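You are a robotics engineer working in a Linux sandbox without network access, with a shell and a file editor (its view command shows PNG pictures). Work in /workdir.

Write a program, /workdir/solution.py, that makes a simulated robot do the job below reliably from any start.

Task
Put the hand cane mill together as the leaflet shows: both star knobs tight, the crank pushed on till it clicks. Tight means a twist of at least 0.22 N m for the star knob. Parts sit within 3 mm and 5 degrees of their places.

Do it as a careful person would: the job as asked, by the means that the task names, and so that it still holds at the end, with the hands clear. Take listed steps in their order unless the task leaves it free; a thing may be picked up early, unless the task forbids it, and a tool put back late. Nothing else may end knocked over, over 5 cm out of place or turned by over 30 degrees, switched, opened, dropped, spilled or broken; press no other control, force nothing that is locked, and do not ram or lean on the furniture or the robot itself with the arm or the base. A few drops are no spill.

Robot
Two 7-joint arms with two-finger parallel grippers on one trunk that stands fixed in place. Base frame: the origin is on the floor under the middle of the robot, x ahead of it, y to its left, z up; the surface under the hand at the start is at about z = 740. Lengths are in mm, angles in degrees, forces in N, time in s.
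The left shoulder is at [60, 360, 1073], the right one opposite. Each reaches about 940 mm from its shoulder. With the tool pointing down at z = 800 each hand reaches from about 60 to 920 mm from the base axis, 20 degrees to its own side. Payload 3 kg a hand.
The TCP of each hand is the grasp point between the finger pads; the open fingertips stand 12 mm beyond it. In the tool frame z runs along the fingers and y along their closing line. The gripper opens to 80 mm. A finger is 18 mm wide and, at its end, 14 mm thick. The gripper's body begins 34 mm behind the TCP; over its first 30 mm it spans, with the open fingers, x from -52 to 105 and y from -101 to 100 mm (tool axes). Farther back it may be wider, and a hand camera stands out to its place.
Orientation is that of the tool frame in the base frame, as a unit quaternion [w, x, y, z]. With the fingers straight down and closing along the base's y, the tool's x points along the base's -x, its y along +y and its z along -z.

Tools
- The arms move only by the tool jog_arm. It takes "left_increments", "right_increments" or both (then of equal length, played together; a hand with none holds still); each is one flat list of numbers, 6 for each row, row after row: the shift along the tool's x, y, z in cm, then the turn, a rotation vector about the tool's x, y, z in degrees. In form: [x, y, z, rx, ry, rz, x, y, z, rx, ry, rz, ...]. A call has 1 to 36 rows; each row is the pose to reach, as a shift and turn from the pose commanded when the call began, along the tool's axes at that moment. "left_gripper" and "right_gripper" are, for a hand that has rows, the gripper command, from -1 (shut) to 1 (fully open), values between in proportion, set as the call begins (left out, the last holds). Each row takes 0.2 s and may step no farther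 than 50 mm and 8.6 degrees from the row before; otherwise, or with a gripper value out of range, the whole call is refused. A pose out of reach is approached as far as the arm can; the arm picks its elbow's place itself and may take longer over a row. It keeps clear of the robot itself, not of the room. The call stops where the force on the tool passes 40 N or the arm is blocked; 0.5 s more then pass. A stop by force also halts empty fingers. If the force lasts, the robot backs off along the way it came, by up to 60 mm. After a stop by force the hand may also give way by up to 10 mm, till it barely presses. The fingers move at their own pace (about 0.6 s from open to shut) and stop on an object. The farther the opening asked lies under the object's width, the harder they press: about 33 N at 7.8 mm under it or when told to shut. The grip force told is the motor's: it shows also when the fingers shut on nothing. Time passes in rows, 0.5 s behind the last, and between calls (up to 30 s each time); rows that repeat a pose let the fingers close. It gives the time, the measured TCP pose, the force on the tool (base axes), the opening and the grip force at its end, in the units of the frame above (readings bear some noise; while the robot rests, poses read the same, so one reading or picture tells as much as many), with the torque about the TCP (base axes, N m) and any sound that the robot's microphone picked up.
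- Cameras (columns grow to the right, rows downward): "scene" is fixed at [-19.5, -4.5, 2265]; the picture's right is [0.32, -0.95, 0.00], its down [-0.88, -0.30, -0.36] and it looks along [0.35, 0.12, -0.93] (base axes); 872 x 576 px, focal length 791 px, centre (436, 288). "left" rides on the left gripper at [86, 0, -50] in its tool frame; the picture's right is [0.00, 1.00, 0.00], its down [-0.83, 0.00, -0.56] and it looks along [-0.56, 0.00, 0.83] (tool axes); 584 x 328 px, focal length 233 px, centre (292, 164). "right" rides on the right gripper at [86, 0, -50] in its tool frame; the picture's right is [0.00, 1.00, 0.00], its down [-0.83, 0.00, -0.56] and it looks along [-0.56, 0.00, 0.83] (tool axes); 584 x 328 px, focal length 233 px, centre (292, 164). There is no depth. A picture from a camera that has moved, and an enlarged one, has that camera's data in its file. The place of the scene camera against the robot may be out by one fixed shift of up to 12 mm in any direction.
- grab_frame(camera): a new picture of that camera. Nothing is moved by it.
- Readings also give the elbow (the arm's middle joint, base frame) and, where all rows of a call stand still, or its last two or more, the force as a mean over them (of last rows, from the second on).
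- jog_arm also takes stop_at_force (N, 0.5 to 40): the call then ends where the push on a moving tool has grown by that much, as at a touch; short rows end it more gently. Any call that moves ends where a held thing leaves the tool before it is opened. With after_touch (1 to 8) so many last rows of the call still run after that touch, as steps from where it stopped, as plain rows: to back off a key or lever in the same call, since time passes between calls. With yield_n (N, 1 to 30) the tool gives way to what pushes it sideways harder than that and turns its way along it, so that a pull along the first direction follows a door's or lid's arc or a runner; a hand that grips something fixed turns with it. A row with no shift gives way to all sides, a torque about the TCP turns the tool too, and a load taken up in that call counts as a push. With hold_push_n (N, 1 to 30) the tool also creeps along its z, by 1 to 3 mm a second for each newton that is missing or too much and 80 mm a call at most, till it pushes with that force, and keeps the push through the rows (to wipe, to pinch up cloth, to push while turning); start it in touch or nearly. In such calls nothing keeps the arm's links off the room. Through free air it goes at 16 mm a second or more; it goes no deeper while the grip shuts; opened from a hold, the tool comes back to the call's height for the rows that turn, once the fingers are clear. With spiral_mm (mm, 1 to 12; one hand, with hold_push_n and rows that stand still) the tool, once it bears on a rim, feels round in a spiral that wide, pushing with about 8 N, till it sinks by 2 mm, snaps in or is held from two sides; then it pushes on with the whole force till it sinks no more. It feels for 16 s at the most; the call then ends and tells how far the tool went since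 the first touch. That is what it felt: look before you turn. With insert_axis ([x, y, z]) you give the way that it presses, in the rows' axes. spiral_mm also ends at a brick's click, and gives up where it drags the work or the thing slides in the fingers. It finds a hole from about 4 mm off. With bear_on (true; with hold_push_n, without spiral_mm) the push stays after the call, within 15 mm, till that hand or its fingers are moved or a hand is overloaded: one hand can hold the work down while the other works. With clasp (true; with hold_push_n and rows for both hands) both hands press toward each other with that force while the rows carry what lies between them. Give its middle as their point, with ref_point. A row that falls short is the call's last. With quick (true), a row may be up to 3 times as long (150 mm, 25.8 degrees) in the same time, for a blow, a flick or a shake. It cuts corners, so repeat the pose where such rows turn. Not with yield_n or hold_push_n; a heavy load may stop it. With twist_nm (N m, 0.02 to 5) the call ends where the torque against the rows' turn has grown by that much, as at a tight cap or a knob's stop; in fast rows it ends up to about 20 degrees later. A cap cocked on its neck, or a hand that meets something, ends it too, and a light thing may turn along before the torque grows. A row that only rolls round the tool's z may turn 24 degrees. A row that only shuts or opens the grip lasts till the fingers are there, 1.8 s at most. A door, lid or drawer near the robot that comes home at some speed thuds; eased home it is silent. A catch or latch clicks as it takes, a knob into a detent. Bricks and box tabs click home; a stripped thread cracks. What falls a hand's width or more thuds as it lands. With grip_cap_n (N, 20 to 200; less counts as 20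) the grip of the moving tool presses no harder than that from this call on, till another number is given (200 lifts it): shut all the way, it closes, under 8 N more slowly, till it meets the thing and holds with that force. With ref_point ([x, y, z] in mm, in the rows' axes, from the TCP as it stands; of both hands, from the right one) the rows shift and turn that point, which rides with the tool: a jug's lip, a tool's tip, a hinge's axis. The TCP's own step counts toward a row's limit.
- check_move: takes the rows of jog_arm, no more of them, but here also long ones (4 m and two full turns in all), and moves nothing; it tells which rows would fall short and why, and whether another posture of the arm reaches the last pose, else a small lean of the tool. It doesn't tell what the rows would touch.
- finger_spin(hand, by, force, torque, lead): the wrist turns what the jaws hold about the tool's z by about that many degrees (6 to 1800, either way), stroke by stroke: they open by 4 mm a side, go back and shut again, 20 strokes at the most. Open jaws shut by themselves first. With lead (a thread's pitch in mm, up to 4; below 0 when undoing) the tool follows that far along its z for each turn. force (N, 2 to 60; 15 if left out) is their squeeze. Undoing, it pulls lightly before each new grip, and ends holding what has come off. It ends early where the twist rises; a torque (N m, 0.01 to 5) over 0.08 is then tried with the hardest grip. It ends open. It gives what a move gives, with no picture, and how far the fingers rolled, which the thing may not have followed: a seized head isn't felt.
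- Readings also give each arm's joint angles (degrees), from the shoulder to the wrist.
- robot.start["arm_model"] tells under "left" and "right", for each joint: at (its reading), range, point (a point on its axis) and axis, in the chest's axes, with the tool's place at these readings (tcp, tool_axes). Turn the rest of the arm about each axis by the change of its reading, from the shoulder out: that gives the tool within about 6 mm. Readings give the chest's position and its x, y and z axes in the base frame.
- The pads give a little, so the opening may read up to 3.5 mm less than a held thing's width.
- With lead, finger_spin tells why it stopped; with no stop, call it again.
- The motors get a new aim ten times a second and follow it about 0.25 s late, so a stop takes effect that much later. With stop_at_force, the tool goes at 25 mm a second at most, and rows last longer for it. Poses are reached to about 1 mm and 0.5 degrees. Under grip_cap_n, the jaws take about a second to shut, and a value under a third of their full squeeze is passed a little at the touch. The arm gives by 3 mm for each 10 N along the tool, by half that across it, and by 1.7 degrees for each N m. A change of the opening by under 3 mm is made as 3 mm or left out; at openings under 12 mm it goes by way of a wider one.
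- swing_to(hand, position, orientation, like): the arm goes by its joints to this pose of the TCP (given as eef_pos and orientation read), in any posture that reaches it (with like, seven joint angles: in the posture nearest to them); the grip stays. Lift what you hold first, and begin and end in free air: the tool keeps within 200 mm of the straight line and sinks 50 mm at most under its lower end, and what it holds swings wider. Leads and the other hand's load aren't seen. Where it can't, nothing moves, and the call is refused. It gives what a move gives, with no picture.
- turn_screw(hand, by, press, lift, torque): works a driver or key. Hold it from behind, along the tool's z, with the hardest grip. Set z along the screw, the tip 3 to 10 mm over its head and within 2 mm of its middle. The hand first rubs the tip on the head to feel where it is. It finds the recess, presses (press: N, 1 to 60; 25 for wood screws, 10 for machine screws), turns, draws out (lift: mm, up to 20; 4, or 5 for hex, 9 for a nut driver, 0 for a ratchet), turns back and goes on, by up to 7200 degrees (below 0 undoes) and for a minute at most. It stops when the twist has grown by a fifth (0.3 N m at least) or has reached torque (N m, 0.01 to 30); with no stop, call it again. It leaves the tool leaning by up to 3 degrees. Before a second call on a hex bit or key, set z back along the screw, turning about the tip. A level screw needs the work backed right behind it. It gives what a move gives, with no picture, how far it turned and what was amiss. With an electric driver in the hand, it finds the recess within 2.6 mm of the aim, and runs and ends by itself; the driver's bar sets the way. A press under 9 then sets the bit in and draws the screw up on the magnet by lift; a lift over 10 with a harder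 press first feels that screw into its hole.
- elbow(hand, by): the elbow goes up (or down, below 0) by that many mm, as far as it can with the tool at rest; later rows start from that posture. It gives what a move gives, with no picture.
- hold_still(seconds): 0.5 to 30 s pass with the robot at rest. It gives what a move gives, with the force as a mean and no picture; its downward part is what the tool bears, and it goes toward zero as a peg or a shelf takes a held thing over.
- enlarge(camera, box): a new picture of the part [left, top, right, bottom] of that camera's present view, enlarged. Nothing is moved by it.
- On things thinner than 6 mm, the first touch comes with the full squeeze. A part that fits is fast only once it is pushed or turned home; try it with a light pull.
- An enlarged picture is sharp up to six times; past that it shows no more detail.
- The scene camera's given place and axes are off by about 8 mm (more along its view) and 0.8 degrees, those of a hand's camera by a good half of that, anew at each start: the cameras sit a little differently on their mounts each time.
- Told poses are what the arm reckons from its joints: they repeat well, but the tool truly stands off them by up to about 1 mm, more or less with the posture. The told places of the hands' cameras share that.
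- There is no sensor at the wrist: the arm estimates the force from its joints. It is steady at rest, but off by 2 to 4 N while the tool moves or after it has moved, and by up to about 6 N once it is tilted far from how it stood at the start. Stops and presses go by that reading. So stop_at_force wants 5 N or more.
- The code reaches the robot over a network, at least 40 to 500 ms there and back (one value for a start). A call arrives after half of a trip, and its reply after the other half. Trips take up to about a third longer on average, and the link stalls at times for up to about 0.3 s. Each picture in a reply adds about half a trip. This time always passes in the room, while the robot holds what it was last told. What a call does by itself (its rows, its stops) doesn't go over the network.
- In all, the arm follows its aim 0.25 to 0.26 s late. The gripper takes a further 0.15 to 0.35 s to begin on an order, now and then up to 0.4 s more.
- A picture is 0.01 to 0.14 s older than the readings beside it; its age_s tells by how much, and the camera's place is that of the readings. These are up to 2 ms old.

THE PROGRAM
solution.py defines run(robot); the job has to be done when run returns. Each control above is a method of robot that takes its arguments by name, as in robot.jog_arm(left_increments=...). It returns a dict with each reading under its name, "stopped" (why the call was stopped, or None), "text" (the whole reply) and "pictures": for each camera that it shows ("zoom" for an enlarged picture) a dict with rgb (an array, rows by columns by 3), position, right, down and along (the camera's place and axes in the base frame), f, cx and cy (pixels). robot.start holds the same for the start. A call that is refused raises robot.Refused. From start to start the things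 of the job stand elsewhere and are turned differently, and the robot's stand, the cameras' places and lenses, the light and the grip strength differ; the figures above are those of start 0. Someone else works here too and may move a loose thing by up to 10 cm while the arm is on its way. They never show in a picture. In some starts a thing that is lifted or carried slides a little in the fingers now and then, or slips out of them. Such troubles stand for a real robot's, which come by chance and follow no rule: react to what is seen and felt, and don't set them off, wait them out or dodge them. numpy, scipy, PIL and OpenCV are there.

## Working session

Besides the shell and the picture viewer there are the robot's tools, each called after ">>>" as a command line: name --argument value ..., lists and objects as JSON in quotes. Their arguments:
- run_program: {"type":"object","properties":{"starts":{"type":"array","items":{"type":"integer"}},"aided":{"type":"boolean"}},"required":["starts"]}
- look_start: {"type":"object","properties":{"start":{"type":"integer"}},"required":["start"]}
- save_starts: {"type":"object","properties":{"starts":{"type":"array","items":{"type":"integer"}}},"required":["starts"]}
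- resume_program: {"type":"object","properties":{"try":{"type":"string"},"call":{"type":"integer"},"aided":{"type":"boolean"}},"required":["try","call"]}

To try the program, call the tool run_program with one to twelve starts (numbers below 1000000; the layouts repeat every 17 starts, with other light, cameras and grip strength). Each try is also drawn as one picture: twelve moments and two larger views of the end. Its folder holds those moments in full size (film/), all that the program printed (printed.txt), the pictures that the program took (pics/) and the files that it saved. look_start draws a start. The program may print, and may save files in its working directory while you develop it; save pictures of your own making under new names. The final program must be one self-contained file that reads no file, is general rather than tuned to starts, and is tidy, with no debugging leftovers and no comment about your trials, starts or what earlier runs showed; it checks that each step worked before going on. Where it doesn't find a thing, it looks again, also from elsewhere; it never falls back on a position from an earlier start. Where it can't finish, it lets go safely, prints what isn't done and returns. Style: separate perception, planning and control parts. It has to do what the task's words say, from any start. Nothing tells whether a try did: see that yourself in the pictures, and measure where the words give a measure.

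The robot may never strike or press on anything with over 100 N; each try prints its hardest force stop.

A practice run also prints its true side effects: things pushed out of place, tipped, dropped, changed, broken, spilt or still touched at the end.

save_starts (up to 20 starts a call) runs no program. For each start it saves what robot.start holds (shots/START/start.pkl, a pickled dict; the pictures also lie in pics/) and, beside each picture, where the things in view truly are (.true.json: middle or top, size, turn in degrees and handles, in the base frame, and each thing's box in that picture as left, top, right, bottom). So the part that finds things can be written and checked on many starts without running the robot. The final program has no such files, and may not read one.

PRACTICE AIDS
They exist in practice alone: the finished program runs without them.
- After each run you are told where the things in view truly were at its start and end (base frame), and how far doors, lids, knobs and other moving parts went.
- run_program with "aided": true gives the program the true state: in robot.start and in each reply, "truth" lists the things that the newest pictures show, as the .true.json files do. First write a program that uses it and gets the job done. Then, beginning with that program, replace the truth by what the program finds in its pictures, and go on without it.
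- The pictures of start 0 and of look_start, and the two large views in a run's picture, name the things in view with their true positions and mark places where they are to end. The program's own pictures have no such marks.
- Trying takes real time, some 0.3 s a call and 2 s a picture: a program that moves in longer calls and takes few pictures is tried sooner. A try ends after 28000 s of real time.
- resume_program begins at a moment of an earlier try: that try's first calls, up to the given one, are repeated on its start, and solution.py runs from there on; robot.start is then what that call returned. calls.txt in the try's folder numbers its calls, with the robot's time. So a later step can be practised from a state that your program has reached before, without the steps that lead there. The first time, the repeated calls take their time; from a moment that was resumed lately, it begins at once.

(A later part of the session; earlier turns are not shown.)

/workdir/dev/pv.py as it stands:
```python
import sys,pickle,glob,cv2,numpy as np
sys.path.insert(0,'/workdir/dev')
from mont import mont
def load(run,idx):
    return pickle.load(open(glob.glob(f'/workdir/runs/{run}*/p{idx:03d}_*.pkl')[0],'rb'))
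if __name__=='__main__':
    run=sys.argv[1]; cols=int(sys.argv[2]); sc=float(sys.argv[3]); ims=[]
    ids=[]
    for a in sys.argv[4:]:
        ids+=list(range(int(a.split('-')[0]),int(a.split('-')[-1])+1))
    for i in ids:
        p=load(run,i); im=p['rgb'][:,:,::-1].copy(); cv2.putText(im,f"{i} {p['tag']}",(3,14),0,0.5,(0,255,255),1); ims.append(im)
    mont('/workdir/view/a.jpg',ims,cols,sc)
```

View /workdir/view/a.jpg

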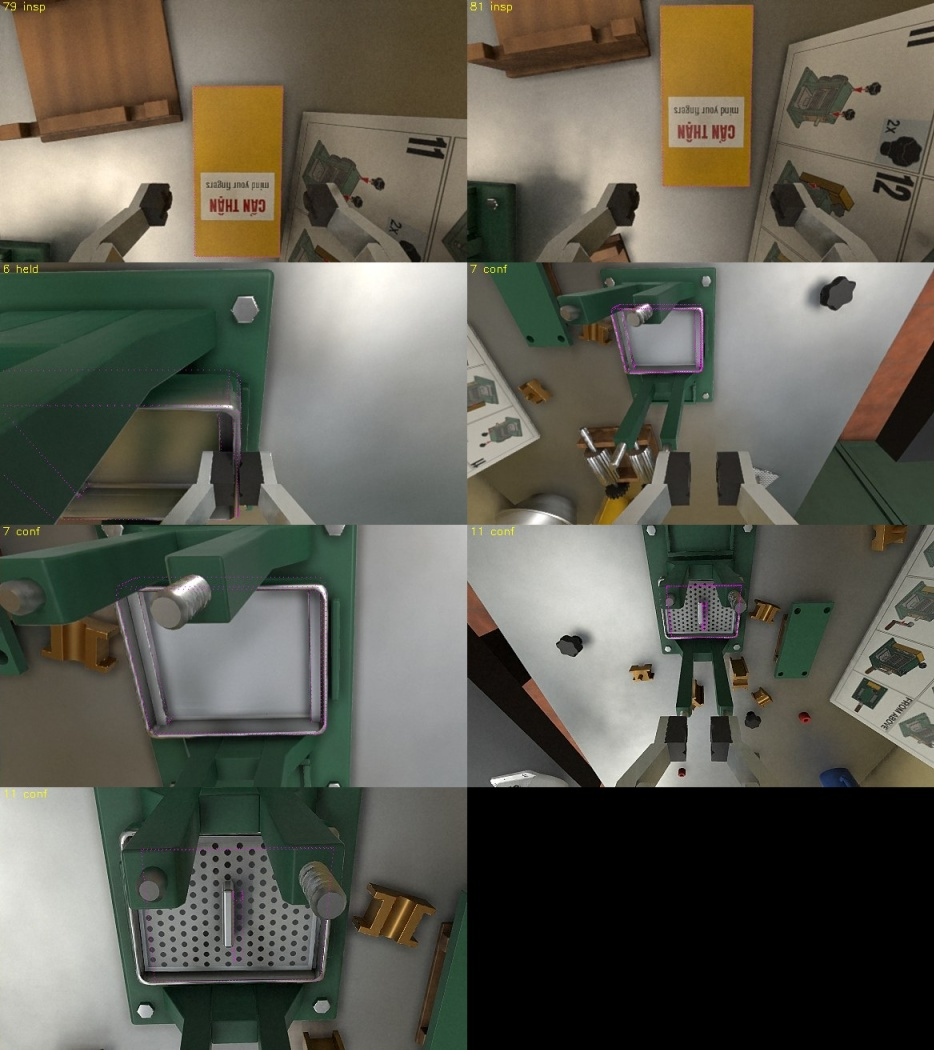

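```bash
cd /workdir; grep -H "confirm juice\|confirm pulp" runs/02[4-9]*/log.txt runs/03*/log.txt | sed 's/runs.//; s/.log.txt:confirm//' | cut -c1-140; cat dev/lib.py dev/debug.py | head -150
```

```text
024_start0 juice  True 0.66 vis 0.74 [-1.5 -1.4 0.0 0.0 -0.0 0.3] truth-est [-0.1 1.1 1.0] tilt 0 <6>
024_start10 juice  True 0.70 vis 0.74 [-1.8 -1.3 0.0 0.0 -0.0 0.2] truth-est [-0.5 0.5 0.8] tilt 0 <6>
024_start10 pulp s True 0.67 vis 0.82 [-0.1 -0.2 -0.1 0.1 -0.1 -0.2] truth-est [0.2 -0.5 0.2] tilt 0 <16>
024_start12 juice  True 0.61 vis 0.73 [-0.1 0.7 -0.1 -0.0 -0.0 -0.1] truth-est [-0.1 -2.1 0.9] tilt 0 <6>
024_start12 pulp s True 0.70 vis 0.69 [0.6 1.0 -0.0 0.1 -0.0 -0.6] truth-est [-0.1 -0.7 0.3] tilt 0 <10>
024_start13 juice  True 0.60 vis 0.77 [-0.7 -1.4 0.0 0.0 -0.0 -0.2] truth-est [0.2 0.6 0.6] tilt 0 <6>
024_start13 pulp s True 0.72 vis 0.73 [0.8 -0.6 -0.0 0.1 -0.0 -0.5] truth-est [-0.5 -0.2 0.0] tilt 0 <10>
024_start14 juice  True 0.66 vis 0.79 [-1.8 -1.1 0.0 0.0 -0.1 -0.1] truth-est [-1.0 1.1 1.0] tilt 0 <6>
024_start14 pulp s True 0.63 vis 0.78 [0.7 0.5 0.0 0.1 -0.0 -1.8] truth-est [-0.5 0.5 0.4] tilt 0 <10>
024_start15 juice  True 0.59 vis 0.81 [0.9 -0.4 0.1 -0.0 -0.0 -0.4] truth-est [-0.4 1.0 0.6] tilt 0 <6>
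024_start15 pulp s True 0.68 vis 0.70 [0.9 0.1 -0.0 -0.2 -0.0 0.4] truth-est [-0.4 0.1 0.0] tilt 0 <12>
024_start16 juice  True 0.56 vis 0.75 [-1.2 -0.3 -0.0 -0.1 0.0 0.1] truth-est [-0.4 -0.2 1.0] tilt 0 <6>
024_start16 pulp s True 0.68 vis 0.79 [-0.1 -0.8 -0.0 -0.1 -0.1 0.5] truth-est [0.8 -0.1 0.5] tilt 0 <14>
024_start3 juice  True 0.58 vis 0.83 [-0.2 -0.7 -0.1 0.1 0.0 -0.0] truth-est [-0.6 -1.7 1.3] tilt 0 <6>
024_start3 pulp s True 0.67 vis 0.74 [0.4 0.2 -0.0 -0.1 -0.0 0.4] truth-est [1.6 -1.0 0.7] tilt 0 <10>
025_start0 juice  True 0.65 vis 0.76 [-0.5 -0.9 0.0 0.0 -0.0 0.3] truth-est [-0.7 0.8 0.9] tilt 0 <6>
025_start0 pulp s True 0.80 vis 0.78 [0.9 -0.1 -0.0 0.0 -0.0 -0.4] truth-est [0.2 -1.1 0.3] tilt 0 <10>
025_start12 juice  True 0.60 vis 0.69 [-0.2 -0.7 -0.0 -0.1 0.0 0.3] truth-est [-0.5 0.1 0.7] tilt 0 <6>
025_start12 pulp s True 0.71 vis 0.73 [0.6 -0.0 -0.0 0.1 -0.0 -0.2] truth-est [0.5 -0.4 0.1] tilt 0 <10>
025_start13 juice  True 0.62 vis 0.76 [-1.3 -1.1 -0.0 0.0 0.0 0.3] truth-est [-0.6 0.1 0.6] tilt 0 <6>
025_start13 pulp s True 0.71 vis 0.73 [0.5 -0.5 -0.0 0.1 -0.0 -0.4] truth-est [-1.1 0.6 0.0] tilt 0 <10>
025_start14 juice  True 0.63 vis 0.77 [-1.4 -0.7 0.0 0.0 -0.1 0.0] truth-est [-0.6 1.7 0.9] tilt 0 <6>
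025_start14 pulp s True 0.67 vis 0.82 [-0.5 0.1 0.0 0.1 -0.0 -0.6] truth-est [0.5 0.2 0.3] tilt 0 <14>
025_start15 juice  True 0.58 vis 0.77 [2.0 0.3 0.1 -0.0 -0.0 -0.1] truth-est [-0.8 0.8 0.6] tilt 0 <6>
025_start15 pulp s True 0.67 vis 0.72 [0.4 0.1 -0.0 -0.2 -0.0 -0.2] truth-est [0.3 -0.7 0.0] tilt 0 <10>
025_start16 juice  True 0.52 vis 0.74 [-0.2 -0.2 0.0 -0.0 0.0 -1.9] truth-est [-0.1 -1.2 1.0] tilt 0 <6>
025_start16 pulp s True 0.72 vis 0.82 [0.7 1.0 -0.0 0.1 -0.0 0.7] truth-est [-0.1 0.1 0.4] tilt 0 <14>
025_start2 juice  True 0.67 vis 0.77 [-1.7 -0.6 -0.1 0.1 -0.0 0.2] truth-est [0.1 1.7 0.7] tilt 0 <6>
025_start2 pulp s True 0.73 vis 0.79 [1.1 -0.9 0.0 0.1 -0.0 -0.5] truth-est [-0.9 -0.3 0.1] tilt 0 <10>
025_start4 juice  True 0.37 vis 0.76 [0.3 0.0 0.0 0.0 -0.0 1.3] truth-est [-0.1 -5.6 0.8] tilt 0 <6>
025_start4 pulp s False 0.56 vis 0.59 [0.0 0.0 0.0 -0.0 -0.0 -0.0] truth-est [1.9 -3.6 0.2] tilt 0 <10>
025_start4 pulp s True 0.53 vis 0.99 [-0.4 -1.4 -0.0 -0.1 -0.0 -1.3] truth-est [0.5 -3.2 0.2] tilt 0 <11>
027_start1 juice  True 0.62 vis 0.82 [-1.1 -0.3 -0.0 -0.0 -0.0 0.2] truth-est [-0.7 -0.5 0.5] tilt 0 <6>
027_start1 pulp s True 0.67 vis 0.79 [0.3 -0.1 -0.0 -0.1 -0.0 -0.2] truth-est [0.2 -0.9 -0.1] tilt 0 <12>
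027_start10 juice  True 0.70 vis 0.75 [-1.1 0.2 0.0 0.0 -0.1 0.1] truth-est [-0.9 0.8 0.7] tilt 0 <8>
027_start10 pulp s True 0.71 vis 0.82 [0.7 0.2 -0.0 0.1 -0.0 -0.2] truth-est [0.3 -0.9 0.1] tilt 0 <12>
027_start11 juice  True 0.60 vis 0.77 [-0.8 0.0 0.1 -0.0 -0.0 0.1] truth-est [0.6 0.3 0.7] tilt 0 <6>
027_start11 pulp s True 0.69 vis 0.82 [-0.3 0.8 -0.1 0.1 -0.1 -0.1] truth-est [0.4 -0.5 0.1] tilt 0 <10>
027_start3 juice  True 0.64 vis 0.74 [-1.9 -0.8 -0.0 0.0 -0.1 0.1] truth-est [0.8 0.3 1.5] tilt 0 <6>
027_start3 pulp s True 0.66 vis 0.80 [0.4 -0.7 -0.0 0.0 -0.0 -0.4] truth-est [1.1 -1.1 0.9] tilt 0 <10>
027_start5 juice  True 0.66 vis 0.76 [-1.6 -1.2 0.0 0.0 -0.0 0.2] truth-est [-0.2 -0.2 1.0] tilt 0 <6>
027_start5 pulp s True 0.70 vis 0.80 [0.6 0.0 -0.0 0.1 -0.0 -0.1] truth-est [0.9 0.2 0.4] tilt 0 <10>
027_start6 juice  True 0.66 vis 0.72 [-1.0 -0.3 -0.0 -0.0 0.0 0.2] truth-est [-1.1 1.4 0.6] tilt 0 <6>
027_start6 pulp s True 0.70 vis 0.84 [0.1 -0.1 0.0 0.0 -0.0 -0.4] truth-est [-0.2 0.4 0.0] tilt 0 <10>
027_start7 juice  True 0.69 vis 0.74 [-0.7 -1.6 -0.0 0.0 -0.0 -0.1] truth-est [-0.4 0.5 0.5] tilt 0 <8>
027_start7 pulp s True 0.56 vis 0.67 [-2.2 -0.4 0.0 0.1 0.0 -0.1] truth-est [-3.9 0.7 -0.1] tilt 0 <14>
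027_start8 juice  True 0.57 vis 0.73 [1.3 0.3 -0.1 -0.1 0.0 0.5] truth-est [-0.2 -0.6 0.9] tilt 0 <6>
027_start8 pulp s True 0.68 vis 0.76 [-0.2 -0.8 -0.1 -0.1 -0.1 -0.9] truth-est [1.0 -1.5 0.3] tilt 0 <10>
027_start9 juice  True 0.63 vis 0.68 [-1.0 -1.1 0.1 -0.1 0.0 -0.1] truth-est [-0.7 -0.9 0.6] tilt 0 <6>
027_start9 pulp s True 0.68 vis 0.79 [1.4 -0.3 -0.0 0.1 -0.0 0.1] truth-est [0.0 -1.3 0.0] tilt 0 <10>
037_start17 juice  True 0.66 vis 0.74 [-1.6 -0.8 0.0 -0.0 -0.1 0.5] truth-est [-0.6 0.5 0.8] tilt 0 <7>
037_start17 pulp s True 0.72 vis 0.81 [0.6 0.5 -0.0 0.0 -0.0 -0.2] truth-est [0.8 -0.1 0.2] tilt 0 <11>
037_start18 juice  True 0.59 vis 0.82 [-1.1 -0.2 0.0 -0.0 0.0 0.3] truth-est [-0.7 -0.3 0.7] tilt 0 <12>
037_start18 pulp s True 0.69 vis 0.80 [-0.3 -0.4 -0.0 0.0 -0.1 -0.3] truth-est [-0.0 -1.0 0.1] tilt 0 <16>
037_start19 juice  True 0.61 vis 0.77 [-1.7 -0.6 0.0 0.0 -0.1 -0.4] truth-est [-0.6 1.5 1.0] tilt 0 <8>
037_start19 pulp s True 0.67 vis 0.83 [0.4 -0.7 0.0 0.1 -0.0 -0.1] truth-est [-0.3 -0.9 0.4] tilt 0 <20>
037_start20 juice  True 0.64 vis 0.80 [-0.7 -0.4 0.0 -0.0 0.1 -0.2] truth-est [-0.1 -0.0 0.4] tilt 0 <7>
037_start20 pulp s True 0.72 vis 0.79 [0.6 -0.5 -0.0 0.1 -0.0 -0.3] truth-est [-0.6 -1.6 -0.1] tilt 0 <11>
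037_start22 juice  True 0.64 vis 0.77 [0.1 -0.9 0.0 -0.0 0.0 1.2] truth-est [-1.0 0.3 0.8] tilt 0 <9>
037_start22 pulp s True 0.65 vis 0.71 [0.5 -0.2 -0.0 0.1 -0.0 -0.3] truth-est [0.8 -1.2 0.2] tilt 0 <15>
037_start23 juice  True 0.62 vis 0.73 [-0.1 -0.5 -0.0 0.0 0.0 0.3] truth-est [-0.4 -0.4 0.8] tilt 0 <8>
037_start23 pulp s True 0.53 vis 0.73 [-1.0 1.1 -0.0 0.0 -0.0 -0.1] truth-est [-1.4 -3.3 0.2] tilt 0 <12>
037_start24 juice  True 0.68 vis 0.75 [-1.1 -1.4 -0.0 0.0 -0.0 -0.3] truth-est [-0.6 1.0 0.8] tilt 0 <7>
037_start24 pulp s True 0.71 vis 0.76 [-0.7 -0.4 -0.0 0.1 0.0 0.1] truth-est [-0.0 0.7 0.2] tilt 0 <13>
037_start25 juice  True 0.58 vis 0.73 [-0.1 -0.3 -0.0 -0.1 0.0 1.3] truth-est [0.1 0.1 0.9] tilt 0 <8>
037_start25 pulp s True 0.71 vis 0.71 [0.8 -0.0 -0.0 0.1 -0.0 -0.4] truth-est [1.1 -0.7 0.3] tilt 0 <12>
037_start30 juice  True 0.63 vis 0.72 [-1.4 -0.9 -0.0 -0.0 0.0 -0.2] truth-est [-1.1 0.3 0.7] tilt 0 <8>
037_start30 pulp s True 0.71 vis 0.78 [1.1 -0.8 -0.0 0.1 -0.0 0.1] truth-est [0.0 -0.7 0.1] tilt 0 <14>
038_start21 juice  True 0.60 vis 0.77 [-0.4 -0.6 0.0 0.0 -0.0 0.2] truth-est [-1.1 0.3 0.7] tilt 0 <7>
038_start21 pulp s True 0.68 vis 0.77 [0.1 -0.5 -0.0 0.1 -0.0 -0.6] truth-est [0.4 -0.8 0.1] tilt 0 <11>
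038_start26 juice  True 0.61 vis 0.76 [-2.5 0.4 0.0 -0.0 -0.0 0.5] truth-est [-0.2 0.1 0.4] tilt 0 <7>
038_start26 pulp s True 0.71 vis 0.82 [0.5 -0.4 0.0 0.1 -0.0 -0.1] truth-est [-0.6 -1.4 -0.2] tilt 0 <11>
038_start27 juice  True 0.65 vis 0.74 [-1.2 -0.9 0.0 0.0 -0.0 -0.0] truth-est [-0.1 0.5 0.6] tilt 0 <7>
038_start27 pulp s True 0.70 vis 0.83 [0.7 0.2 -0.0 0.1 -0.0 -0.1] truth-est [0.2 -0.2 0.0] tilt 0 <11>
038_start28 juice  True 0.66 vis 0.77 [-2.0 -0.8 0.0 0.0 -0.1 0.2] truth-est [0.0 0.9 1.0] tilt 0 <7>
038_start28 pulp s True 0.68 vis 0.78 [0.1 0.2 0.0 0.1 -0.0 -0.5] truth-est [0.2 -0.2 0.3] tilt 0 <11>
038_start29 juice  True 0.62 vis 0.75 [1.0 -0.2 -0.1 -0.1 -0.0 -0.2] truth-est [0.1 0.2 1.0] tilt 0 <11>
038_start29 pulp s True 0.68 vis 0.82 [0.9 -0.6 -0.0 0.1 -0.0 0.0] truth-est [0.5 -0.8 0.4] tilt 0 <15>
038_start31 juice  True 0.62 vis 0.75 [-0.8 -0.1 0.1 -0.0 -0.0 -0.3] truth-est [-1.4 1.1 0.8] tilt 0 <7>
038_start31 pulp s True 0.67 vis 0.81 [0.6 0.3 -0.0 -0.1 -0.0 -0.1] truth-est [0.9 -0.5 0.3] tilt 0 <11>
038_start32 juice  True 0.53 vis 0.84 [1.4 -1.9 0.0 0.0 -0.1 -0.5] truth-est [-0.1 0.1 4.5] tilt 4 <7>
038_start32 pulp s True 0.36 vis 0.80 [-2.3 -1.6 0.0 -0.0 0.0 -0.5] truth-est [-4.5 6.5 -0.1] tilt 0 <11>
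038_start33 juice  True 0.55 vis 0.71 [-0.1 0.1 0.0 0.1 -0.0 0.3] truth-est [1.3 -0.5 0.3] tilt 0 <9>
038_start33 pulp s True 0.70 vis 0.77 [0.2 0.6 -0.0 0.1 -0.0 -0.6] truth-est [-0.1 -0.7 -0.3] tilt 0 <19>
038_start35 juice  True 0.57 vis 0.81 [-1.4 -0.5 -0.1 -0.1 0.1 1.0] truth-est [-0.8 0.3 1.1] tilt 0 <8>
038_start35 pulp s True 0.70 vis 0.77 [0.2 0.1 0.0 0.2 0.0 -0.3] truth-est [0.2 -0.9 0.4] tilt 0 <12>
038_start44 juice  True 0.55 vis 0.78 [-0.4 -0.7 0.0 -0.0 -0.0 1.4] truth-est [-0.6 -0.1 1.1] tilt 0 <8>
038_start44 pulp s True 0.72 vis 0.80 [-0.4 0.2 -0.0 0.0 -0.1 -0.5] truth-est [0.6 -0.6 0.5] tilt 0 <12>
import sys,glob,pickle,json,time,os; sys.path.insert(0,'/workdir/dev')
from pv import load; from mont import mont
for f in sorted(glob.glob('/workdir/src/*.py')): exec(compile(open(f).read(),f,'exec'))
np.set_printoptions(suppress=True,precision=2,linewidth=170)
def draw(view,items,z=1,col=(255,0,255)):
    im=cv2.resize(view.rgb[:,:,::-1],None,fx=z,fy=z,interpolation=cv2.INTER_CUBIC)
    im=np.clip(im*max(1,100/im.mean()),0,255).astype(np.uint8)
    for shape,pose in items:
        for u,v in (view.outline(shape,pose,most=4000)[1]+.5)*z: im[int(v),int(u)]=col
    return im
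def scene_pics(s):
    return [pickle.load(open(f,'rb')) for f in sorted(glob.glob(f'/workdir/runs/007_start{s}/p0*.pkl'))]
def truth(s): return json.load(open(f'/workdir/shots/{s}/pics/000_scene.true.json'))['things']

_dbg=open('/workdir/dev/debug.py').read(); exec(_dbg[:_dbg.index('_run=run')])
def dbg(run,i): return _undump(f"/workdir/runs/{run.replace('_','_start')}/dbg/{i:03d}.pkl")
def level(p,z): return shift(*p[:2,3],z)@turn(z=heading(p))
V=_v
import re
def entries(run,pat):
    for f in sorted(glob.glob(f'/workdir/runs/{run}_start*/log.txt')):
        r=f.split('/')[-2].replace('start','')
        for l in open(f):
            if re.match(pat,l) and (m:=re.search(r'<(\d+)>',l)): yield r,int(m[1]),l.strip()
def picture(run,name):
    f=f"/workdir/runs/{run.replace('_','_start')}/pics/{name}"; j=json.load(open(f+'.json')); j['rgb']=cv2.imread(f+'.png')[:,:,::-1].copy(); return j


# ---------------- development hooks (not part of the final program) ----------------
import pickle as _pk, time as _tm, traceback as _tb, os as _os, io as _io, resource as _rs
cv2.setNumThreads(1)
np.set_printoptions(suppress=True, precision=2, linewidth=200)
class _G: log=None; n=0; pic=0; t=0; img=0; job=None; truth=None
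def _log(*a):
    if _G.log is None: _G.log=open('log.txt','w',buffering=1)
    print(*a,file=_G.log)
def _v(x,d=1): return '['+' '.join(f'{v:.{d}f}' for v in np.ravel(x))+']'
class _Robot:
    def __init__(s,r): s._r=r; s.start=r.start; s.Refused=r.Refused
    def __getattr__(s,name):
        def f(**kw):
            _G.n+=1
            try: r=getattr(s._r,name)(**kw)
            except s._r.Refused as e: _log(f'  {_G.n} {name} REFUSED',e); raise
            _G.t=r.get('time',_G.t); _G.truth=r.get('truth') or _G.truth
            if name not in('grab_frame','enlarge'):
                h=kw.get('hand') or ('left' if 'left_increments' in kw else 'right')
                inc=kw.get(h+'_increments',[]); opt={k.replace(h+'_',''):(round(v,2) if isinstance(v,float) else v) for k,v in kw.items() if not k.endswith('increments') and k not in('hand','position','orientation','like')}
                extra={k:v for k,v in r.items() if not k.startswith(('left_','right_','chest','text','truth','pictures','time')) and 'joints allow' not in k and not k.startswith('stopped in') and name!='elbow' and v is not None}
                _log(f"  {_G.n} {_G.t:.0f}s {h[0]} {name[:5]} n{len(inc)//6}",opt or '',_v(r[h+'_eef_pos']),'F',_v(r[h+'_force'],0),'M',_v(r[h+'_moment'],2),'w',r[h+'_grip_width'],'q',_v(r[h+'_joint angles'],0),('## '+str(extra).replace('the force on the tool changed by as much as was asked','TOUCH').replace('; the commanded pose is now the measured one','').replace('''; the commanded pose now lies on the row's line, as far along as the tool got''','')) if extra else '')
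            return r
        return f
_CONST={}
def _consts():
    if not _CONST:
        for k,v in list(globals().items()):
            if isinstance(v,Kind): _CONST['k'+v.name]=v; _CONST['s'+v.name]=v.shape
        for i,st in enumerate(LEAFLET_STEPS):
            for j,se in enumerate(st): _CONST[f'seat{i}_{j}']=se
    return _CONST
class _P(_pk.Pickler):
    def persistent_id(s,o):
        if isinstance(o,_Robot): return 'robot'
        if isinstance(o,(Kind,Shape,Seat)):
            for k,v in _consts().items():
                if v is o: return k
        if isinstance(o,Shape): return ('shape',[(p.corners,p.tint) for p in o.pieces],o.spacing)
        if isinstance(o,View): return ('view',cv2.imencode('.png',o.rgb)[1],o.told,o.pose,o.focal,o.centre,o.blockers,o.clarity)
        if isinstance(o,type) and o.__name__ in globals() and o.__module__==Shape.__module__: return ('class',o.__name__)
class _U(_pk.Unpickler):
    robot=None
    def persistent_load(s,k):
        if k=='robot': return s.robot
        if isinstance(k,str): return _consts()[k]
        if k[0]=='class': return globals()[k[1]]
        if k[0]=='shape': return Shape([Piece(*p) for p in k[1]],k[2])
        v=View.__new__(View); v.rgb=cv2.imdecode(k[1],1); v.told,v.pose,v.focal,v.centre,v.blockers,v.clarity=(*k[2:],1.0)[:6]; v.size=np.array(v.rgb.shape[1::-1]); return v
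def _dump(o,f): _P(open(f,'wb')).dump(o)
def _undump(f,robot=None): u=_U(open(f,'rb')); u.robot=robot; return u.load()
def _shot(tag,views,solids,data=None):
    _os.makedirs('dbg',exist_ok=True); _G.img+=1; ims=[]
    for v in views:
        im=v.rgb[:,:,::-1]; im=np.clip(im*max(1,100/im.mean()),0,255).astype(np.uint8)
        for sh,po in solids:
            for u,w in v.outline(sh,po,most=1500)[1]+.5: im[int(w),int(u)]=(255,0,255)
        cv2.putText(im,f'{_G.img} {tag}',(3,12),0,.45,(0,255,255)); ims.append(im)
    cv2.imwrite(f'dbg/{_G.img:03d}.jpg',np.hstack(ims),[1,88])
    if data is not None: _dump((views,data),f'dbg/{_G.img:03d}.pkl')
    return f'<{_G.img}>'
def _wrap(owner,name,before=None,after=None):
    d=owner if isinstance(owner,dict) else None
    if not (name in d if d else hasattr(owner,name)): return
    f=d[name] if d else getattr(owner,name)
    def g(*a,**k):
        b=before(*a,**k) if before else None
        r=f(*a,**k)
        if after: after(r,b,*a,**k)
        return r
    if d: d[name]=g
    else: setattr(owner,name,g)
def _d(a,b): return _v(unscrew(inverse(a)@b))
def _tr(th):
    c=[x for x in _G.truth or [] if x['name']==th.kind.name]
    if not c: return ''
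    x=min(c,key=lambda x:np.linalg.norm(x['centre']-th.middle)); return f"truth-est {_v(x['centre']-th.middle)} tilt {x['tilt']}"
def _hooks():
    exec(open('/workdir/dev/hooks.py').read(),globals())
_run=run
def run(robot):
    _hooks(); r=_Robot(robot); t0=_tm.time()
    try:
        if _RESUME:
            job=_undump(_RESUME,r); _G.job=job; _G.n=int(_RESUME.split('_c')[-1].split('.')[0])
            if _EXP: exec(open(_EXP).read(),{**globals(),'job':job,'robot':r})
            else:
                job.prepare=lambda:None; globals()['Job']=lambda r:job; _run(r)
        else:
            if _EXP: exec(open(_EXP).read(),globals())
            _run(r)
    except BaseException as e:
        _log(_tb.format_exc()); print('EXC',repr(e)[:300])
    print('filled',len(_G.job.filled),'cpu %.0f wall %.0f rss %d'%(_tm.process_time(),_tm.time()-t0,_rs.getrusage(0).ru_maxrss/1024))
```

```bash
cd /workdir; cat src/45_plan.py
```

```text
class Linkage:
    """The joints of one arm."""

    def __init__(self, start, hand):
        model = start["arm_model"][hand]
        chest = pose_from_axes(start["chest position"], start["chest axes"])
        self.zero = np.array(model["at"])
        self.low, self.high = np.transpose(model["range"])
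        self.least, self.most = self.low + (6, 6, 6, 27, 6, 6, 6), self.high - 6
        self.points = apply(chest, model["point"])
        self.axes = unit(np.array(model["axis"]) @ chest[:3, :3].T)
        self.tool = chest @ pose_from_axes(model["tcp"], model["tool_axes"])
        self.shoulder = self.points[0]

    def forward(self, joints):
        """The tool's pose, and a point on each joint's axis and its direction."""
        pose, points, axes = np.eye(4), [], []
        for point, axis, angle in zip(self.points, self.axes, joints - self.zero):
            points.append(apply(pose, point))
            axes.append(pose[:3, :3] @ axis)
            joint = turn(*axis * angle)
            joint[:3, 3] = point - apply(joint, point)
            pose = pose @ joint
        return pose @ self.tool, np.array(points), np.array(axes)

    def bearing(self, pose):
        """Direction and distance of a pose from the shoulder, seen from above."""
        x, y, _ = pose[:3, 3] - self.shoulder
        return np.degrees(np.arctan2(y, x)), np.hypot(x, y)

    def stretch(self, tool):
        return np.linalg.norm(apply(tool, (0, 0, -207)) - self.shoulder)

    def strain(self, goal):
        """The cost of a pose for the arm: high near the ends of its joints, infinite out of reach or at the trunk."""
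        joints = self.posture(goal)
        if joints is None or self.bearing(goal)[1] < 220 or self.bearing(np.diag([1, -1, 1, 1]) @ goal)[1] < 270:
            return np.inf
        shares = (2 * joints - self.low - self.high) / (self.high - self.low)
        return 10 * (shares ** 10).sum() + 20 * shares[2] ** 2

    def posture(self, goal):
        """Joint angles, with the elbow up, that bring the tool to a pose; None if there are none."""
        if self.stretch(goal) > 810:
            return None
        joints = np.array([self.bearing(goal)[0] * self.axes[0, 2], 15, 0, 110, 0, 55, 0])
        roll = heading(inverse(self.forward(joints)[0]) @ goal) * np.sign(self.axes[6] @ self.tool[:3, 2])
        middle = (self.low[6] + self.high[6]) / 2
        joints[6] = (roll - middle + 180) % 360 - 180 + middle
        freedom = np.array([1, 1, 0.3, 1, 1, 1, 1])
        for _ in range(25):
            joints = np.clip(joints, self.least, self.most)
            tool, points, axes = self.forward(joints)
            rotation = cv2.Rodrigues(goal[:3, :3] @ tool[:3, :3].T)[0].ravel()
            error = np.r_[(goal[:3, 3] - tool[:3, 3]) / 300, rotation]
            if np.linalg.norm(error) < 0.005:
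                return joints
            jacobian = np.vstack([np.cross(axes, tool[:3, 3] - points).T / 300, axes.T]) * freedom
            step = freedom * (jacobian.T @ np.linalg.solve(jacobian @ jacobian.T + 1e-3 * np.eye(6), error))
            joints = joints + np.degrees(step / max(1, abs(step).max() / 0.5))
        return None

    def solid(self, joints):
        """A generous shape of the arm."""
        points = self.forward(joints)[1][[0, 3, 5, 6]]
        links = zip([self.shoulder - (0, 0, 330), *points], points)
        return Shape([Piece(np.vstack([a + 115 * BALL, b + 115 * BALL])) for a, b in links]), np.eye(4)

    def wrist_room(self, tool, solids):
        """The least gap between the wrist or the forearm and the table or some solids."""
        _, points, axes = self.forward(self.posture(tool))
        wrist, forearm = points[5], points[3] - points[5]
        balls = wrist + np.array([70 * axes[5], -70 * axes[5], *np.outer((0, 0.2, 0.4), forearm)])
        gaps = [shape.cloud.query(apply(inverse(pose), balls))[0].min() for shape, pose in solids]
        return min([balls[:, 2].min() - TABLE, *gaps]) - 58

    def within_reach(self, pose):
        """A pose, drawn towards the shoulder as far as the stretched arm needs."""
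        inward = unit((self.shoulder - pose[:3, 3]) * (1, 1, 0))
        drawn = (shift(*inward * length) @ pose for length in range(0, 200, 5))
        return next((near for near in drawn if self.stretch(near) < 740 or self.posture(shift(*-5 * inward) @ near) is not None), pose)

    def aloft(self, pose):
        """A pose with the tool straight down, high over a given one and near enough to swing freely."""
        angle, distance = self.bearing(pose)
        place = apply(shift(*self.shoulder[:2]) @ turn(z=angle), (np.clip(distance, 330, 560), 0, TABLE + 340))
        poses = {spin: shift(*place) @ turn(z=heading(pose @ turn(z=90)) - 90 + spin) @ DOWN for spin in (0, -40, 40)}
        return poses[min(poses, key=lambda spin: self.strain(poses[spin]) + abs(spin) / 20)]

    def way_across(self, joints, start, goal):
        """Poses from start to goal on an arc about the shoulder, turning the way that the wrist can."""
        final = self.posture(goal)
        if final is None:
            raise Setback("the place is out of the arm's reach")

        def closing(pose):
            return heading(pose @ turn(z=90))

        headings = np.unwrap([closing(self.forward(between)[0]) for between in np.linspace(joints, final, 9)], period=360)
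        spin = closing(goal) - closing(start)
        spin += 360 * np.round((headings[-1] - headings[0] - spin) / 360)
        first, last = (np.array([*self.bearing(pose), pose[2, 3]]) for pose in (start, goal))
        count = int(max(apart(start, goal)[0] / 36, abs(spin) / 7.5)) + 1
        way = []
        for share in np.linspace(0, 1, count + 1):
            angle, distance, height = first + share * (last - first)
            pose = turn(z=spin * share) @ blend(start, turn(z=-spin) @ goal, share)
            pose[:3, 3] = apply(shift(*self.shoulder[:2]) @ turn(z=angle), (distance, 0, height))
            way.append(pose)
        return way


def at_height(pose, height):
    return shift(z=height - pose[2, 3]) @ pose


def lean(tool):
    """The angle of the tool from straight down."""
    return np.degrees(np.arccos(np.clip(-tool[2, 2], -1, 1)))


def route(linkage, joints, start, goal, carried, solids):
    """A way up, across and down on which the carried shapes, given in the tool's axes, pass over everything."""
    def clear(pose):
        return all(room(shape, pose @ within, solids, 20) >= 20 for shape, within in carried)

    across = linkage.way_across(joints, start, goal)
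    lowest = max(min(start[2, 3], goal[2, 3]), TABLE + 60 + 4 * max(lean(start), lean(goal)))
    for height in lowest + np.arange(0, 450, 20):
        way = [linkage.within_reach(at_height(pose, max(height, pose[2, 3]))) for pose in across]
        if all(clear(pose) for pose in way):
            return [way[0], *way, way[-1], goal]
    raise Setback("there is no free way")


TIGHT = 1.5
HOVER = 65.0


def workable(tool, opening):
    """Whether the hand can come straight down to a pose as far as the table is concerned."""
    return (lean(tool) < 62 and abs(tool[2, 1]) < 0.3
            and HAND_BODY.bottom(tool) > TABLE + 3 and fingers_shape(opening).bottom(tool) > TABLE + 0.8)


def crowding(opening, tool, solids):
    """The cost of bringing the hand straight down to a pose; infinite where it would touch something."""
    least = 12.0
    for height in (0, 12, 30, 60):
        least = room(hand_shape(opening), shift(z=height) @ tool, solids, least) if least >= TIGHT else 0
    return 24 / least if least >= TIGHT else np.inf


def release_height(seat, tool, opening, solids, gap=TIGHT):
    """How far over a seat the hand has to stop; infinite if that is more than the part may slide."""
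    free = (height for height in np.arange(0, seat.slide + 1, 1.5)
            if room(hand_shape(opening), shift(z=height) @ tool, solids, TIGHT) >= gap)
    return next(free, np.inf)


def openings(grip):
    return [round(np.clip(grip.width + spare, 13, 80)) for spare in (14, 7)]


def lets_by(kind, pose, grip):
    """Whether the open hand can come straight down to a grip without touching the part itself."""
    hand = hand_shape(openings(grip)[0])
    return all(room(hand, shift(z=height) @ pose @ grip.pose, [(kind.shape, pose)], 2) > 0.5 for height in (0, 20, 45))


def awkwardness(pose, grip):
    return grip.play + lean(pose @ grip.pose) / 8


def as_it_lies(kind, pose):
    return kind.shape.grounded(shift(*-pose[:3, 3]) @ pose)


def nearest_rest(thing):
    return max(thing.kind.rests, key=lambda rest: max(twin[2, :3] @ rest[2, :3] for twin in thing.kind.twins(thing.pose)))


def more_upright(thing):
    """The resting poses in which a thing is clearly more upright than it is now."""
    uprightness = max(twin[2, 2] for twin in thing.kind.twins(thing.pose))
    return [rest for rest in thing.kind.rests if rest[2, 2] > uprightness + (0.01 if uprightness > 0.7 else 0.5)]


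def landings(kind, rest, grip):
    """The poses at the table's origin in which a hand with this grip can let go of a part so that it
    settles as in a resting pose, each with the angle by which it has to tip for that."""
    found, most = [], 45 if kind is SIEVE else 18
    for twin in kind.twins(rest):
        tool = twin @ grip.pose
        if abs(tool[2, 1]) < 0.1 and lean(tool) < 62 + most:
            for slant in sorted(range(-most, most + 1, 3), key=abs):
                pose = shift(z=TABLE) @ kind.shape.grounded(tool @ turn(y=slant) @ inverse(grip.pose))
                if workable(pose @ grip.pose, openings(grip)[0]):
                    found.append((pose, abs(slant)))
                    break
    return found


@dataclass
class Hold:
    """A way for the hand to be at a part: the part's pose, the opening of the free fingers, and the cost."""
    pose: np.ndarray
    opening: float
    cost: float


@dataclass
class Transfer:
    """Which hand takes a thing how, and where it lets go: in a seat, or else on the table."""
    thing: Thing
    hand: str
    grip: Grip
    take: Hold
    leave: Hold
    seat: Seat = None

    @property
    def cost(self):
        return self.take.cost + self.leave.cost


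def cheapest(options):
    return min((option for option in options if option and np.isfinite(option.cost)), key=lambda option: option.cost, default=None)


class Planner:
    """Chooses hands, grips and places from what is known of the scene."""

    def __init__(self, scene, linkages):
        self.scene = scene
        self.linkages = linkages
        self.tried = []

    def strain(self, hand, tool, lift=HOVER):
        linkage = self.linkages[hand]
        return sum(linkage.strain(shift(z=height) @ tool) for height in (0, lift))

    def staleness(self, hand, tool):
        """The cost of reaching again for a place from which no part has come away for good."""
        count = sum(other == hand and in_place(tool, [earlier]) for other, earlier in self.tried[-12:])
        return 2 * count if count < 5 else np.inf

    def vantages(self, hand, thing):
        """Up to three poses on different sides from which a hand's camera shows most of a thing, the best first."""
        linkage, solids, rated = self.linkages[hand], self.scene.solids(thing), []
        facing = shift(*thing.middle) @ turn(z=linkage.bearing(thing.pose)[0])
        for angle in range(0, 360, 30):
            for slant, height in itertools.product((0, 25, 45), (110, 170, 230)):
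                tool = facing @ turn(y=-slant) @ turn(z=angle) @ shift(56 - 0.6 * height, 0, height) @ DOWN
                if (np.isfinite(strain := self.strain(hand, tool)) and linkage.wrist_room(tool, solids) > 20
                        and HAND_BODY.bottom(tool) > TABLE + 40
                        and room(hand_shape(80), tool, self.scene.solids() + self.scene.strangers, 22) >= 22):
                    effort = strain / 100 + height / 2000 + slant / 100
                    rated.append((share_in_sight(apply(tool, (86, 0, -50)), thing, solids) - effort, tool))
                    break
        chosen = []
        for _, tool in sorted(rated, key=lambda entry: -entry[0]):
            if all(apart(tool, other)[1] > 80 for other in chosen):
                chosen.append(tool)
        return chosen[:3]

    def table_hold(self, hand, poses, grip, solids):
        """The best way to take a grip on a part, or let go of it, at one of some poses."""
        wide, narrow = openings(grip)
        options = []
        for pose in poses:
            tool = pose @ grip.pose
            if (workable(tool, wide) and np.isfinite(strain := self.strain(hand, tool))
                    and self.linkages[hand].wrist_room(tool, solids) > 3):
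                cost, opening = crowding(wide, tool, solids), wide
                if cost > 4:
                    cost, opening = min((cost, wide), (crowding(narrow, tool, solids) + 2, narrow))
                doubt = 12 - room(hand_shape(wide), tool, self.scene.strangers)
                cost += strain + doubt / 3 + awkwardness(pose, grip) + self.staleness(hand, tool)
                options.append(Hold(pose, opening, cost))
        return cheapest(options)

    def is_open(self, seat, solids):
        """Whether none of the loose things among some solids lies in a seat or on the way into it."""
        loose = [thing.solid for thing in self.scene.things if thing.loose and any(thing.pose is pose for _, pose in solids)]
        base = self.scene.fitted(seat.base).pose
        way = np.linspace(seat.stations[0], (0, 0, 0), 10)
        return all(room(seat.kind.shape, base @ shift(*offset) @ seat.pose, loose, 0) > -1 for offset in way)

    def seat_hold(self, hand, seat, grip, solids):
        """The best way to let go of a part in its seat, or as near over it as the hand can get."""
        opening = openings(grip)[1]
        options = []
        for pose in seat.entries(self.scene) * self.is_open(seat, solids):
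            tool = pose @ grip.pose
            if lean(tool) < 45 and np.isfinite(strain := self.strain(hand, tool, seat.stations[0][2])):
                options.append(Hold(pose, opening, strain + release_height(seat, tool, opening, solids) / 10))
        return cheapest(options)

    def fitters(self, seat, solids):
        return [hand for hand in self.linkages if any(self.seat_hold(hand, seat, grip, solids) for grip in FITTING_GRIPS[seat.kind])]

    def fitting(self, thing, seat, solids):
        """The best way to bring a part from the table to a seat with one grip."""
        options = []
        for hand, grip in itertools.product(self.linkages, FITTING_GRIPS[thing.kind]):
            take = self.table_hold(hand, thing.kind.twins(thing.pose), grip, solids)
            leave = take and self.seat_hold(hand, seat, grip, solids)
            options.append(leave and Transfer(thing, hand, grip, take, leave, seat))
        return cheapest(options)

    def free_spots(self, thing, hands, most=8):
        """Open places on the table within easy reach of some hands."""
        spots = np.array(list(itertools.product(range(300, 800, 30), range(-600, 630, 30), [TABLE])))
        usable = self.scene.table.clearance(spots) < -max(110, 40 + thing.kind.shape.radius)
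        for hand in hands:
            usable &= abs(np.linalg.norm((spots - self.linkages[hand].shoulder)[:, :2], axis=1) - 560) < 170
        spots = spots[usable]
        taken = np.vstack([apply(pose, shape.wires[::3]) for shape, pose in self.scene.solids() + self.scene.strangers])
        free = cKDTree(taken[:, :2]).query(spots[:, :2])[0]
        merit = np.minimum(free, 125 + thing.kind.shape.radius / 2) - 0.05 * np.linalg.norm(spots - thing.middle, axis=1)
        return spots[np.argsort(-merit)[:most]]

    def takes(self, thing, rest, grips, solids, most=6):
        """The best few ways for any hand to take a thing so that it can be left in a resting pose."""
        kind, poses = thing.kind, thing.kind.twins(thing.pose)
        prospects, found = [], []
        for grip in grips:
            usable = [pose for pose in poses if workable(pose @ grip.pose, openings(grip)[0])]
            if usable and (slants := [slant for _, slant in landings(kind, rest, grip)]):
                prospects.append((min(slants) / 3, min(awkwardness(pose, grip) for pose in usable), grip, usable))
        for tipping, effort, grip, usable in sorted(prospects, key=lambda entry: sum(entry[:2])):
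            if len(found) >= most and tipping + effort + 3 > found[0][0]:
                break
            if any(lets_by(kind, landing, grip) for landing, _ in landings(kind, rest, grip)):
                usable = [pose for pose in usable if lets_by(kind, pose, grip)]
                for hand in self.linkages:
                    if hold := self.table_hold(hand, usable, grip, solids):
                        found.append((hold.cost + tipping, hold, hand, grip))
                found.sort(key=lambda entry: entry[0])
        return [entry[1:] for entry in found[:most]]

    def leaves(self, thing, rest, hands, grip):
        """Ways for the first of some hands to leave a part in the open, where all of them reach it,
        each with the pose in which it comes to rest there."""
        kind, solids = thing.kind, self.scene.solids(thing)
        ways = [(landing, slant) for landing, slant in landings(kind, rest, grip) if lets_by(kind, landing, grip)]
        for spot in self.free_spots(thing, hands):
            options = []
            for angle, (landing, slant) in itertools.product(range(0, 360, 30), ways):
                place = shift(*spot[:2]) @ turn(z=angle) @ shift(*-apply(rest, kind.shape.middle)[:2])
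                if room(kind.shape, place @ landing, solids, 20) >= 20:
                    if leave := self.table_hold(hands[0], [place @ landing], grip, solids):
                        leave.cost += slant / 3
                        options.append((leave, place @ shift(z=TABLE) @ rest))
            yield from sorted(options, key=lambda option: option[0].cost)[:6]

    def shifts(self, thing, rest, grips, fitters):
        """Ways to move a part into the open, each with the pose in which it comes to rest there."""
        for take, hand, grip in self.takes(thing, rest, grips, self.scene.solids(thing)):
            for leave, settled in self.leaves(thing, rest, [hand] if hand in fitters else [hand, *fitters[:1]], grip):
                yield Transfer(thing, hand, grip, take, leave), settled

    def refuge(self, transfer):
        """Where to put down a part that did not get to its goal: where it came from, or else in the open."""
        thing, hand, grip, origin = transfer.thing, transfer.hand, transfer.grip, transfer.take.pose
        hold = self.table_hold(hand, [origin], grip, self.scene.solids(thing))
        hold = hold or next(self.leaves(thing, as_it_lies(thing.kind, origin), [hand], grip), [transfer.take])[0]
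        self.tried.append((hand, hold.pose @ grip.pose))
        return hold

    def is_handy(self, thing, seat, solids):
        """Whether a part lies so that it is easy to fit, or else to set more upright."""
        kind = thing.kind
        if transfer := self.fitting(thing, seat, solids):
            return transfer.take.cost < 8
        return any(self.takes(thing, rest, MOVING_GRIPS[kind], solids, 1) for rest in more_upright(thing))

    def moving(self, thing, seat=None, roughly=False):
        """A way to put a part down in the open; if a seat is given, so that it is nearer to being fitted."""
        kind, solids = thing.kind, self.scene.solids(thing)
        fitters = self.fitters(seat, solids) if seat else []
        grips = rough_grips(thing) if roughly else FITTING_GRIPS[kind] + MOVING_GRIPS[kind]
        same = as_it_lies(kind, thing.pose) if roughly else nearest_rest(thing)
        if not seat:
            return next(self.shifts(thing, same, grips, fitters), [None])[0]
        for rest in [same] if roughly else [*more_upright(thing), same]:
            first = None
            for transfer, settled in itertools.islice(self.shifts(thing, rest, grips, fitters), 30 * bool(fitters)):
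                if self.is_handy(Thing(kind, settled), seat, solids):
                    return transfer
                first = first or transfer
            if first and rest is not same:
                return first
        return None

    def clearing(self, thing, seat):
        """A way to move the loose part that is most in the hand's way, at a thing or at its seat."""
        seat_free = self.fitters(seat, self.scene.solids(thing))
        if not seat_free and not self.fitters(seat, [other.solid for other in self.scene.things if not other.loose]):
            raise Setback(f"no hand can get at the place of the {thing.kind.name}")
        place = thing.middle if seat_free else seat.entries(self.scene)[0][:3, 3]

        def distance(other):
            return np.linalg.norm((apply(other.pose, other.kind.shape.wires) - place)[:, :2], axis=1).min()

        others = [other for other in self.scene.things if other.loose and other is not thing and distance(other) < 125]
        others.sort(key=lambda other: distance(other) / (other.middle[2] - TABLE))
        return next(filter(None, (self.moving(other, roughly=roughly) for roughly in (False, True) for other in others)), None)

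    def next_transfer(self, seats):
        """What to do next towards filling some seats of one kind."""
        things = self.scene.loose(seats[0].kind)
        if not things:
            raise Setback(f"no {seats[0].kind.name} is to be seen")
        direct = {(thing, seat): self.fitting(thing, seat, self.scene.solids(thing)) for thing in things for seat in seats}

        def cost(pair):
            return direct[pair].cost if direct[pair] else 50

        pairings = [list(zip(some, order)) for some in itertools.permutations(things) for order in itertools.permutations(seats)]
        pair = min(min(pairings, key=lambda pairing: sum(map(cost, pairing))), key=cost)
        transfer = direct[pair] or self.moving(*pair) or self.clearing(*pair) or self.moving(*pair, roughly=True)
        if not transfer:
            raise Mislaid(pair[0], "lies where no hand can get at it")
        self.tried.append((transfer.hand, transfer.take.pose @ transfer.grip.pose))
        return transfer
```

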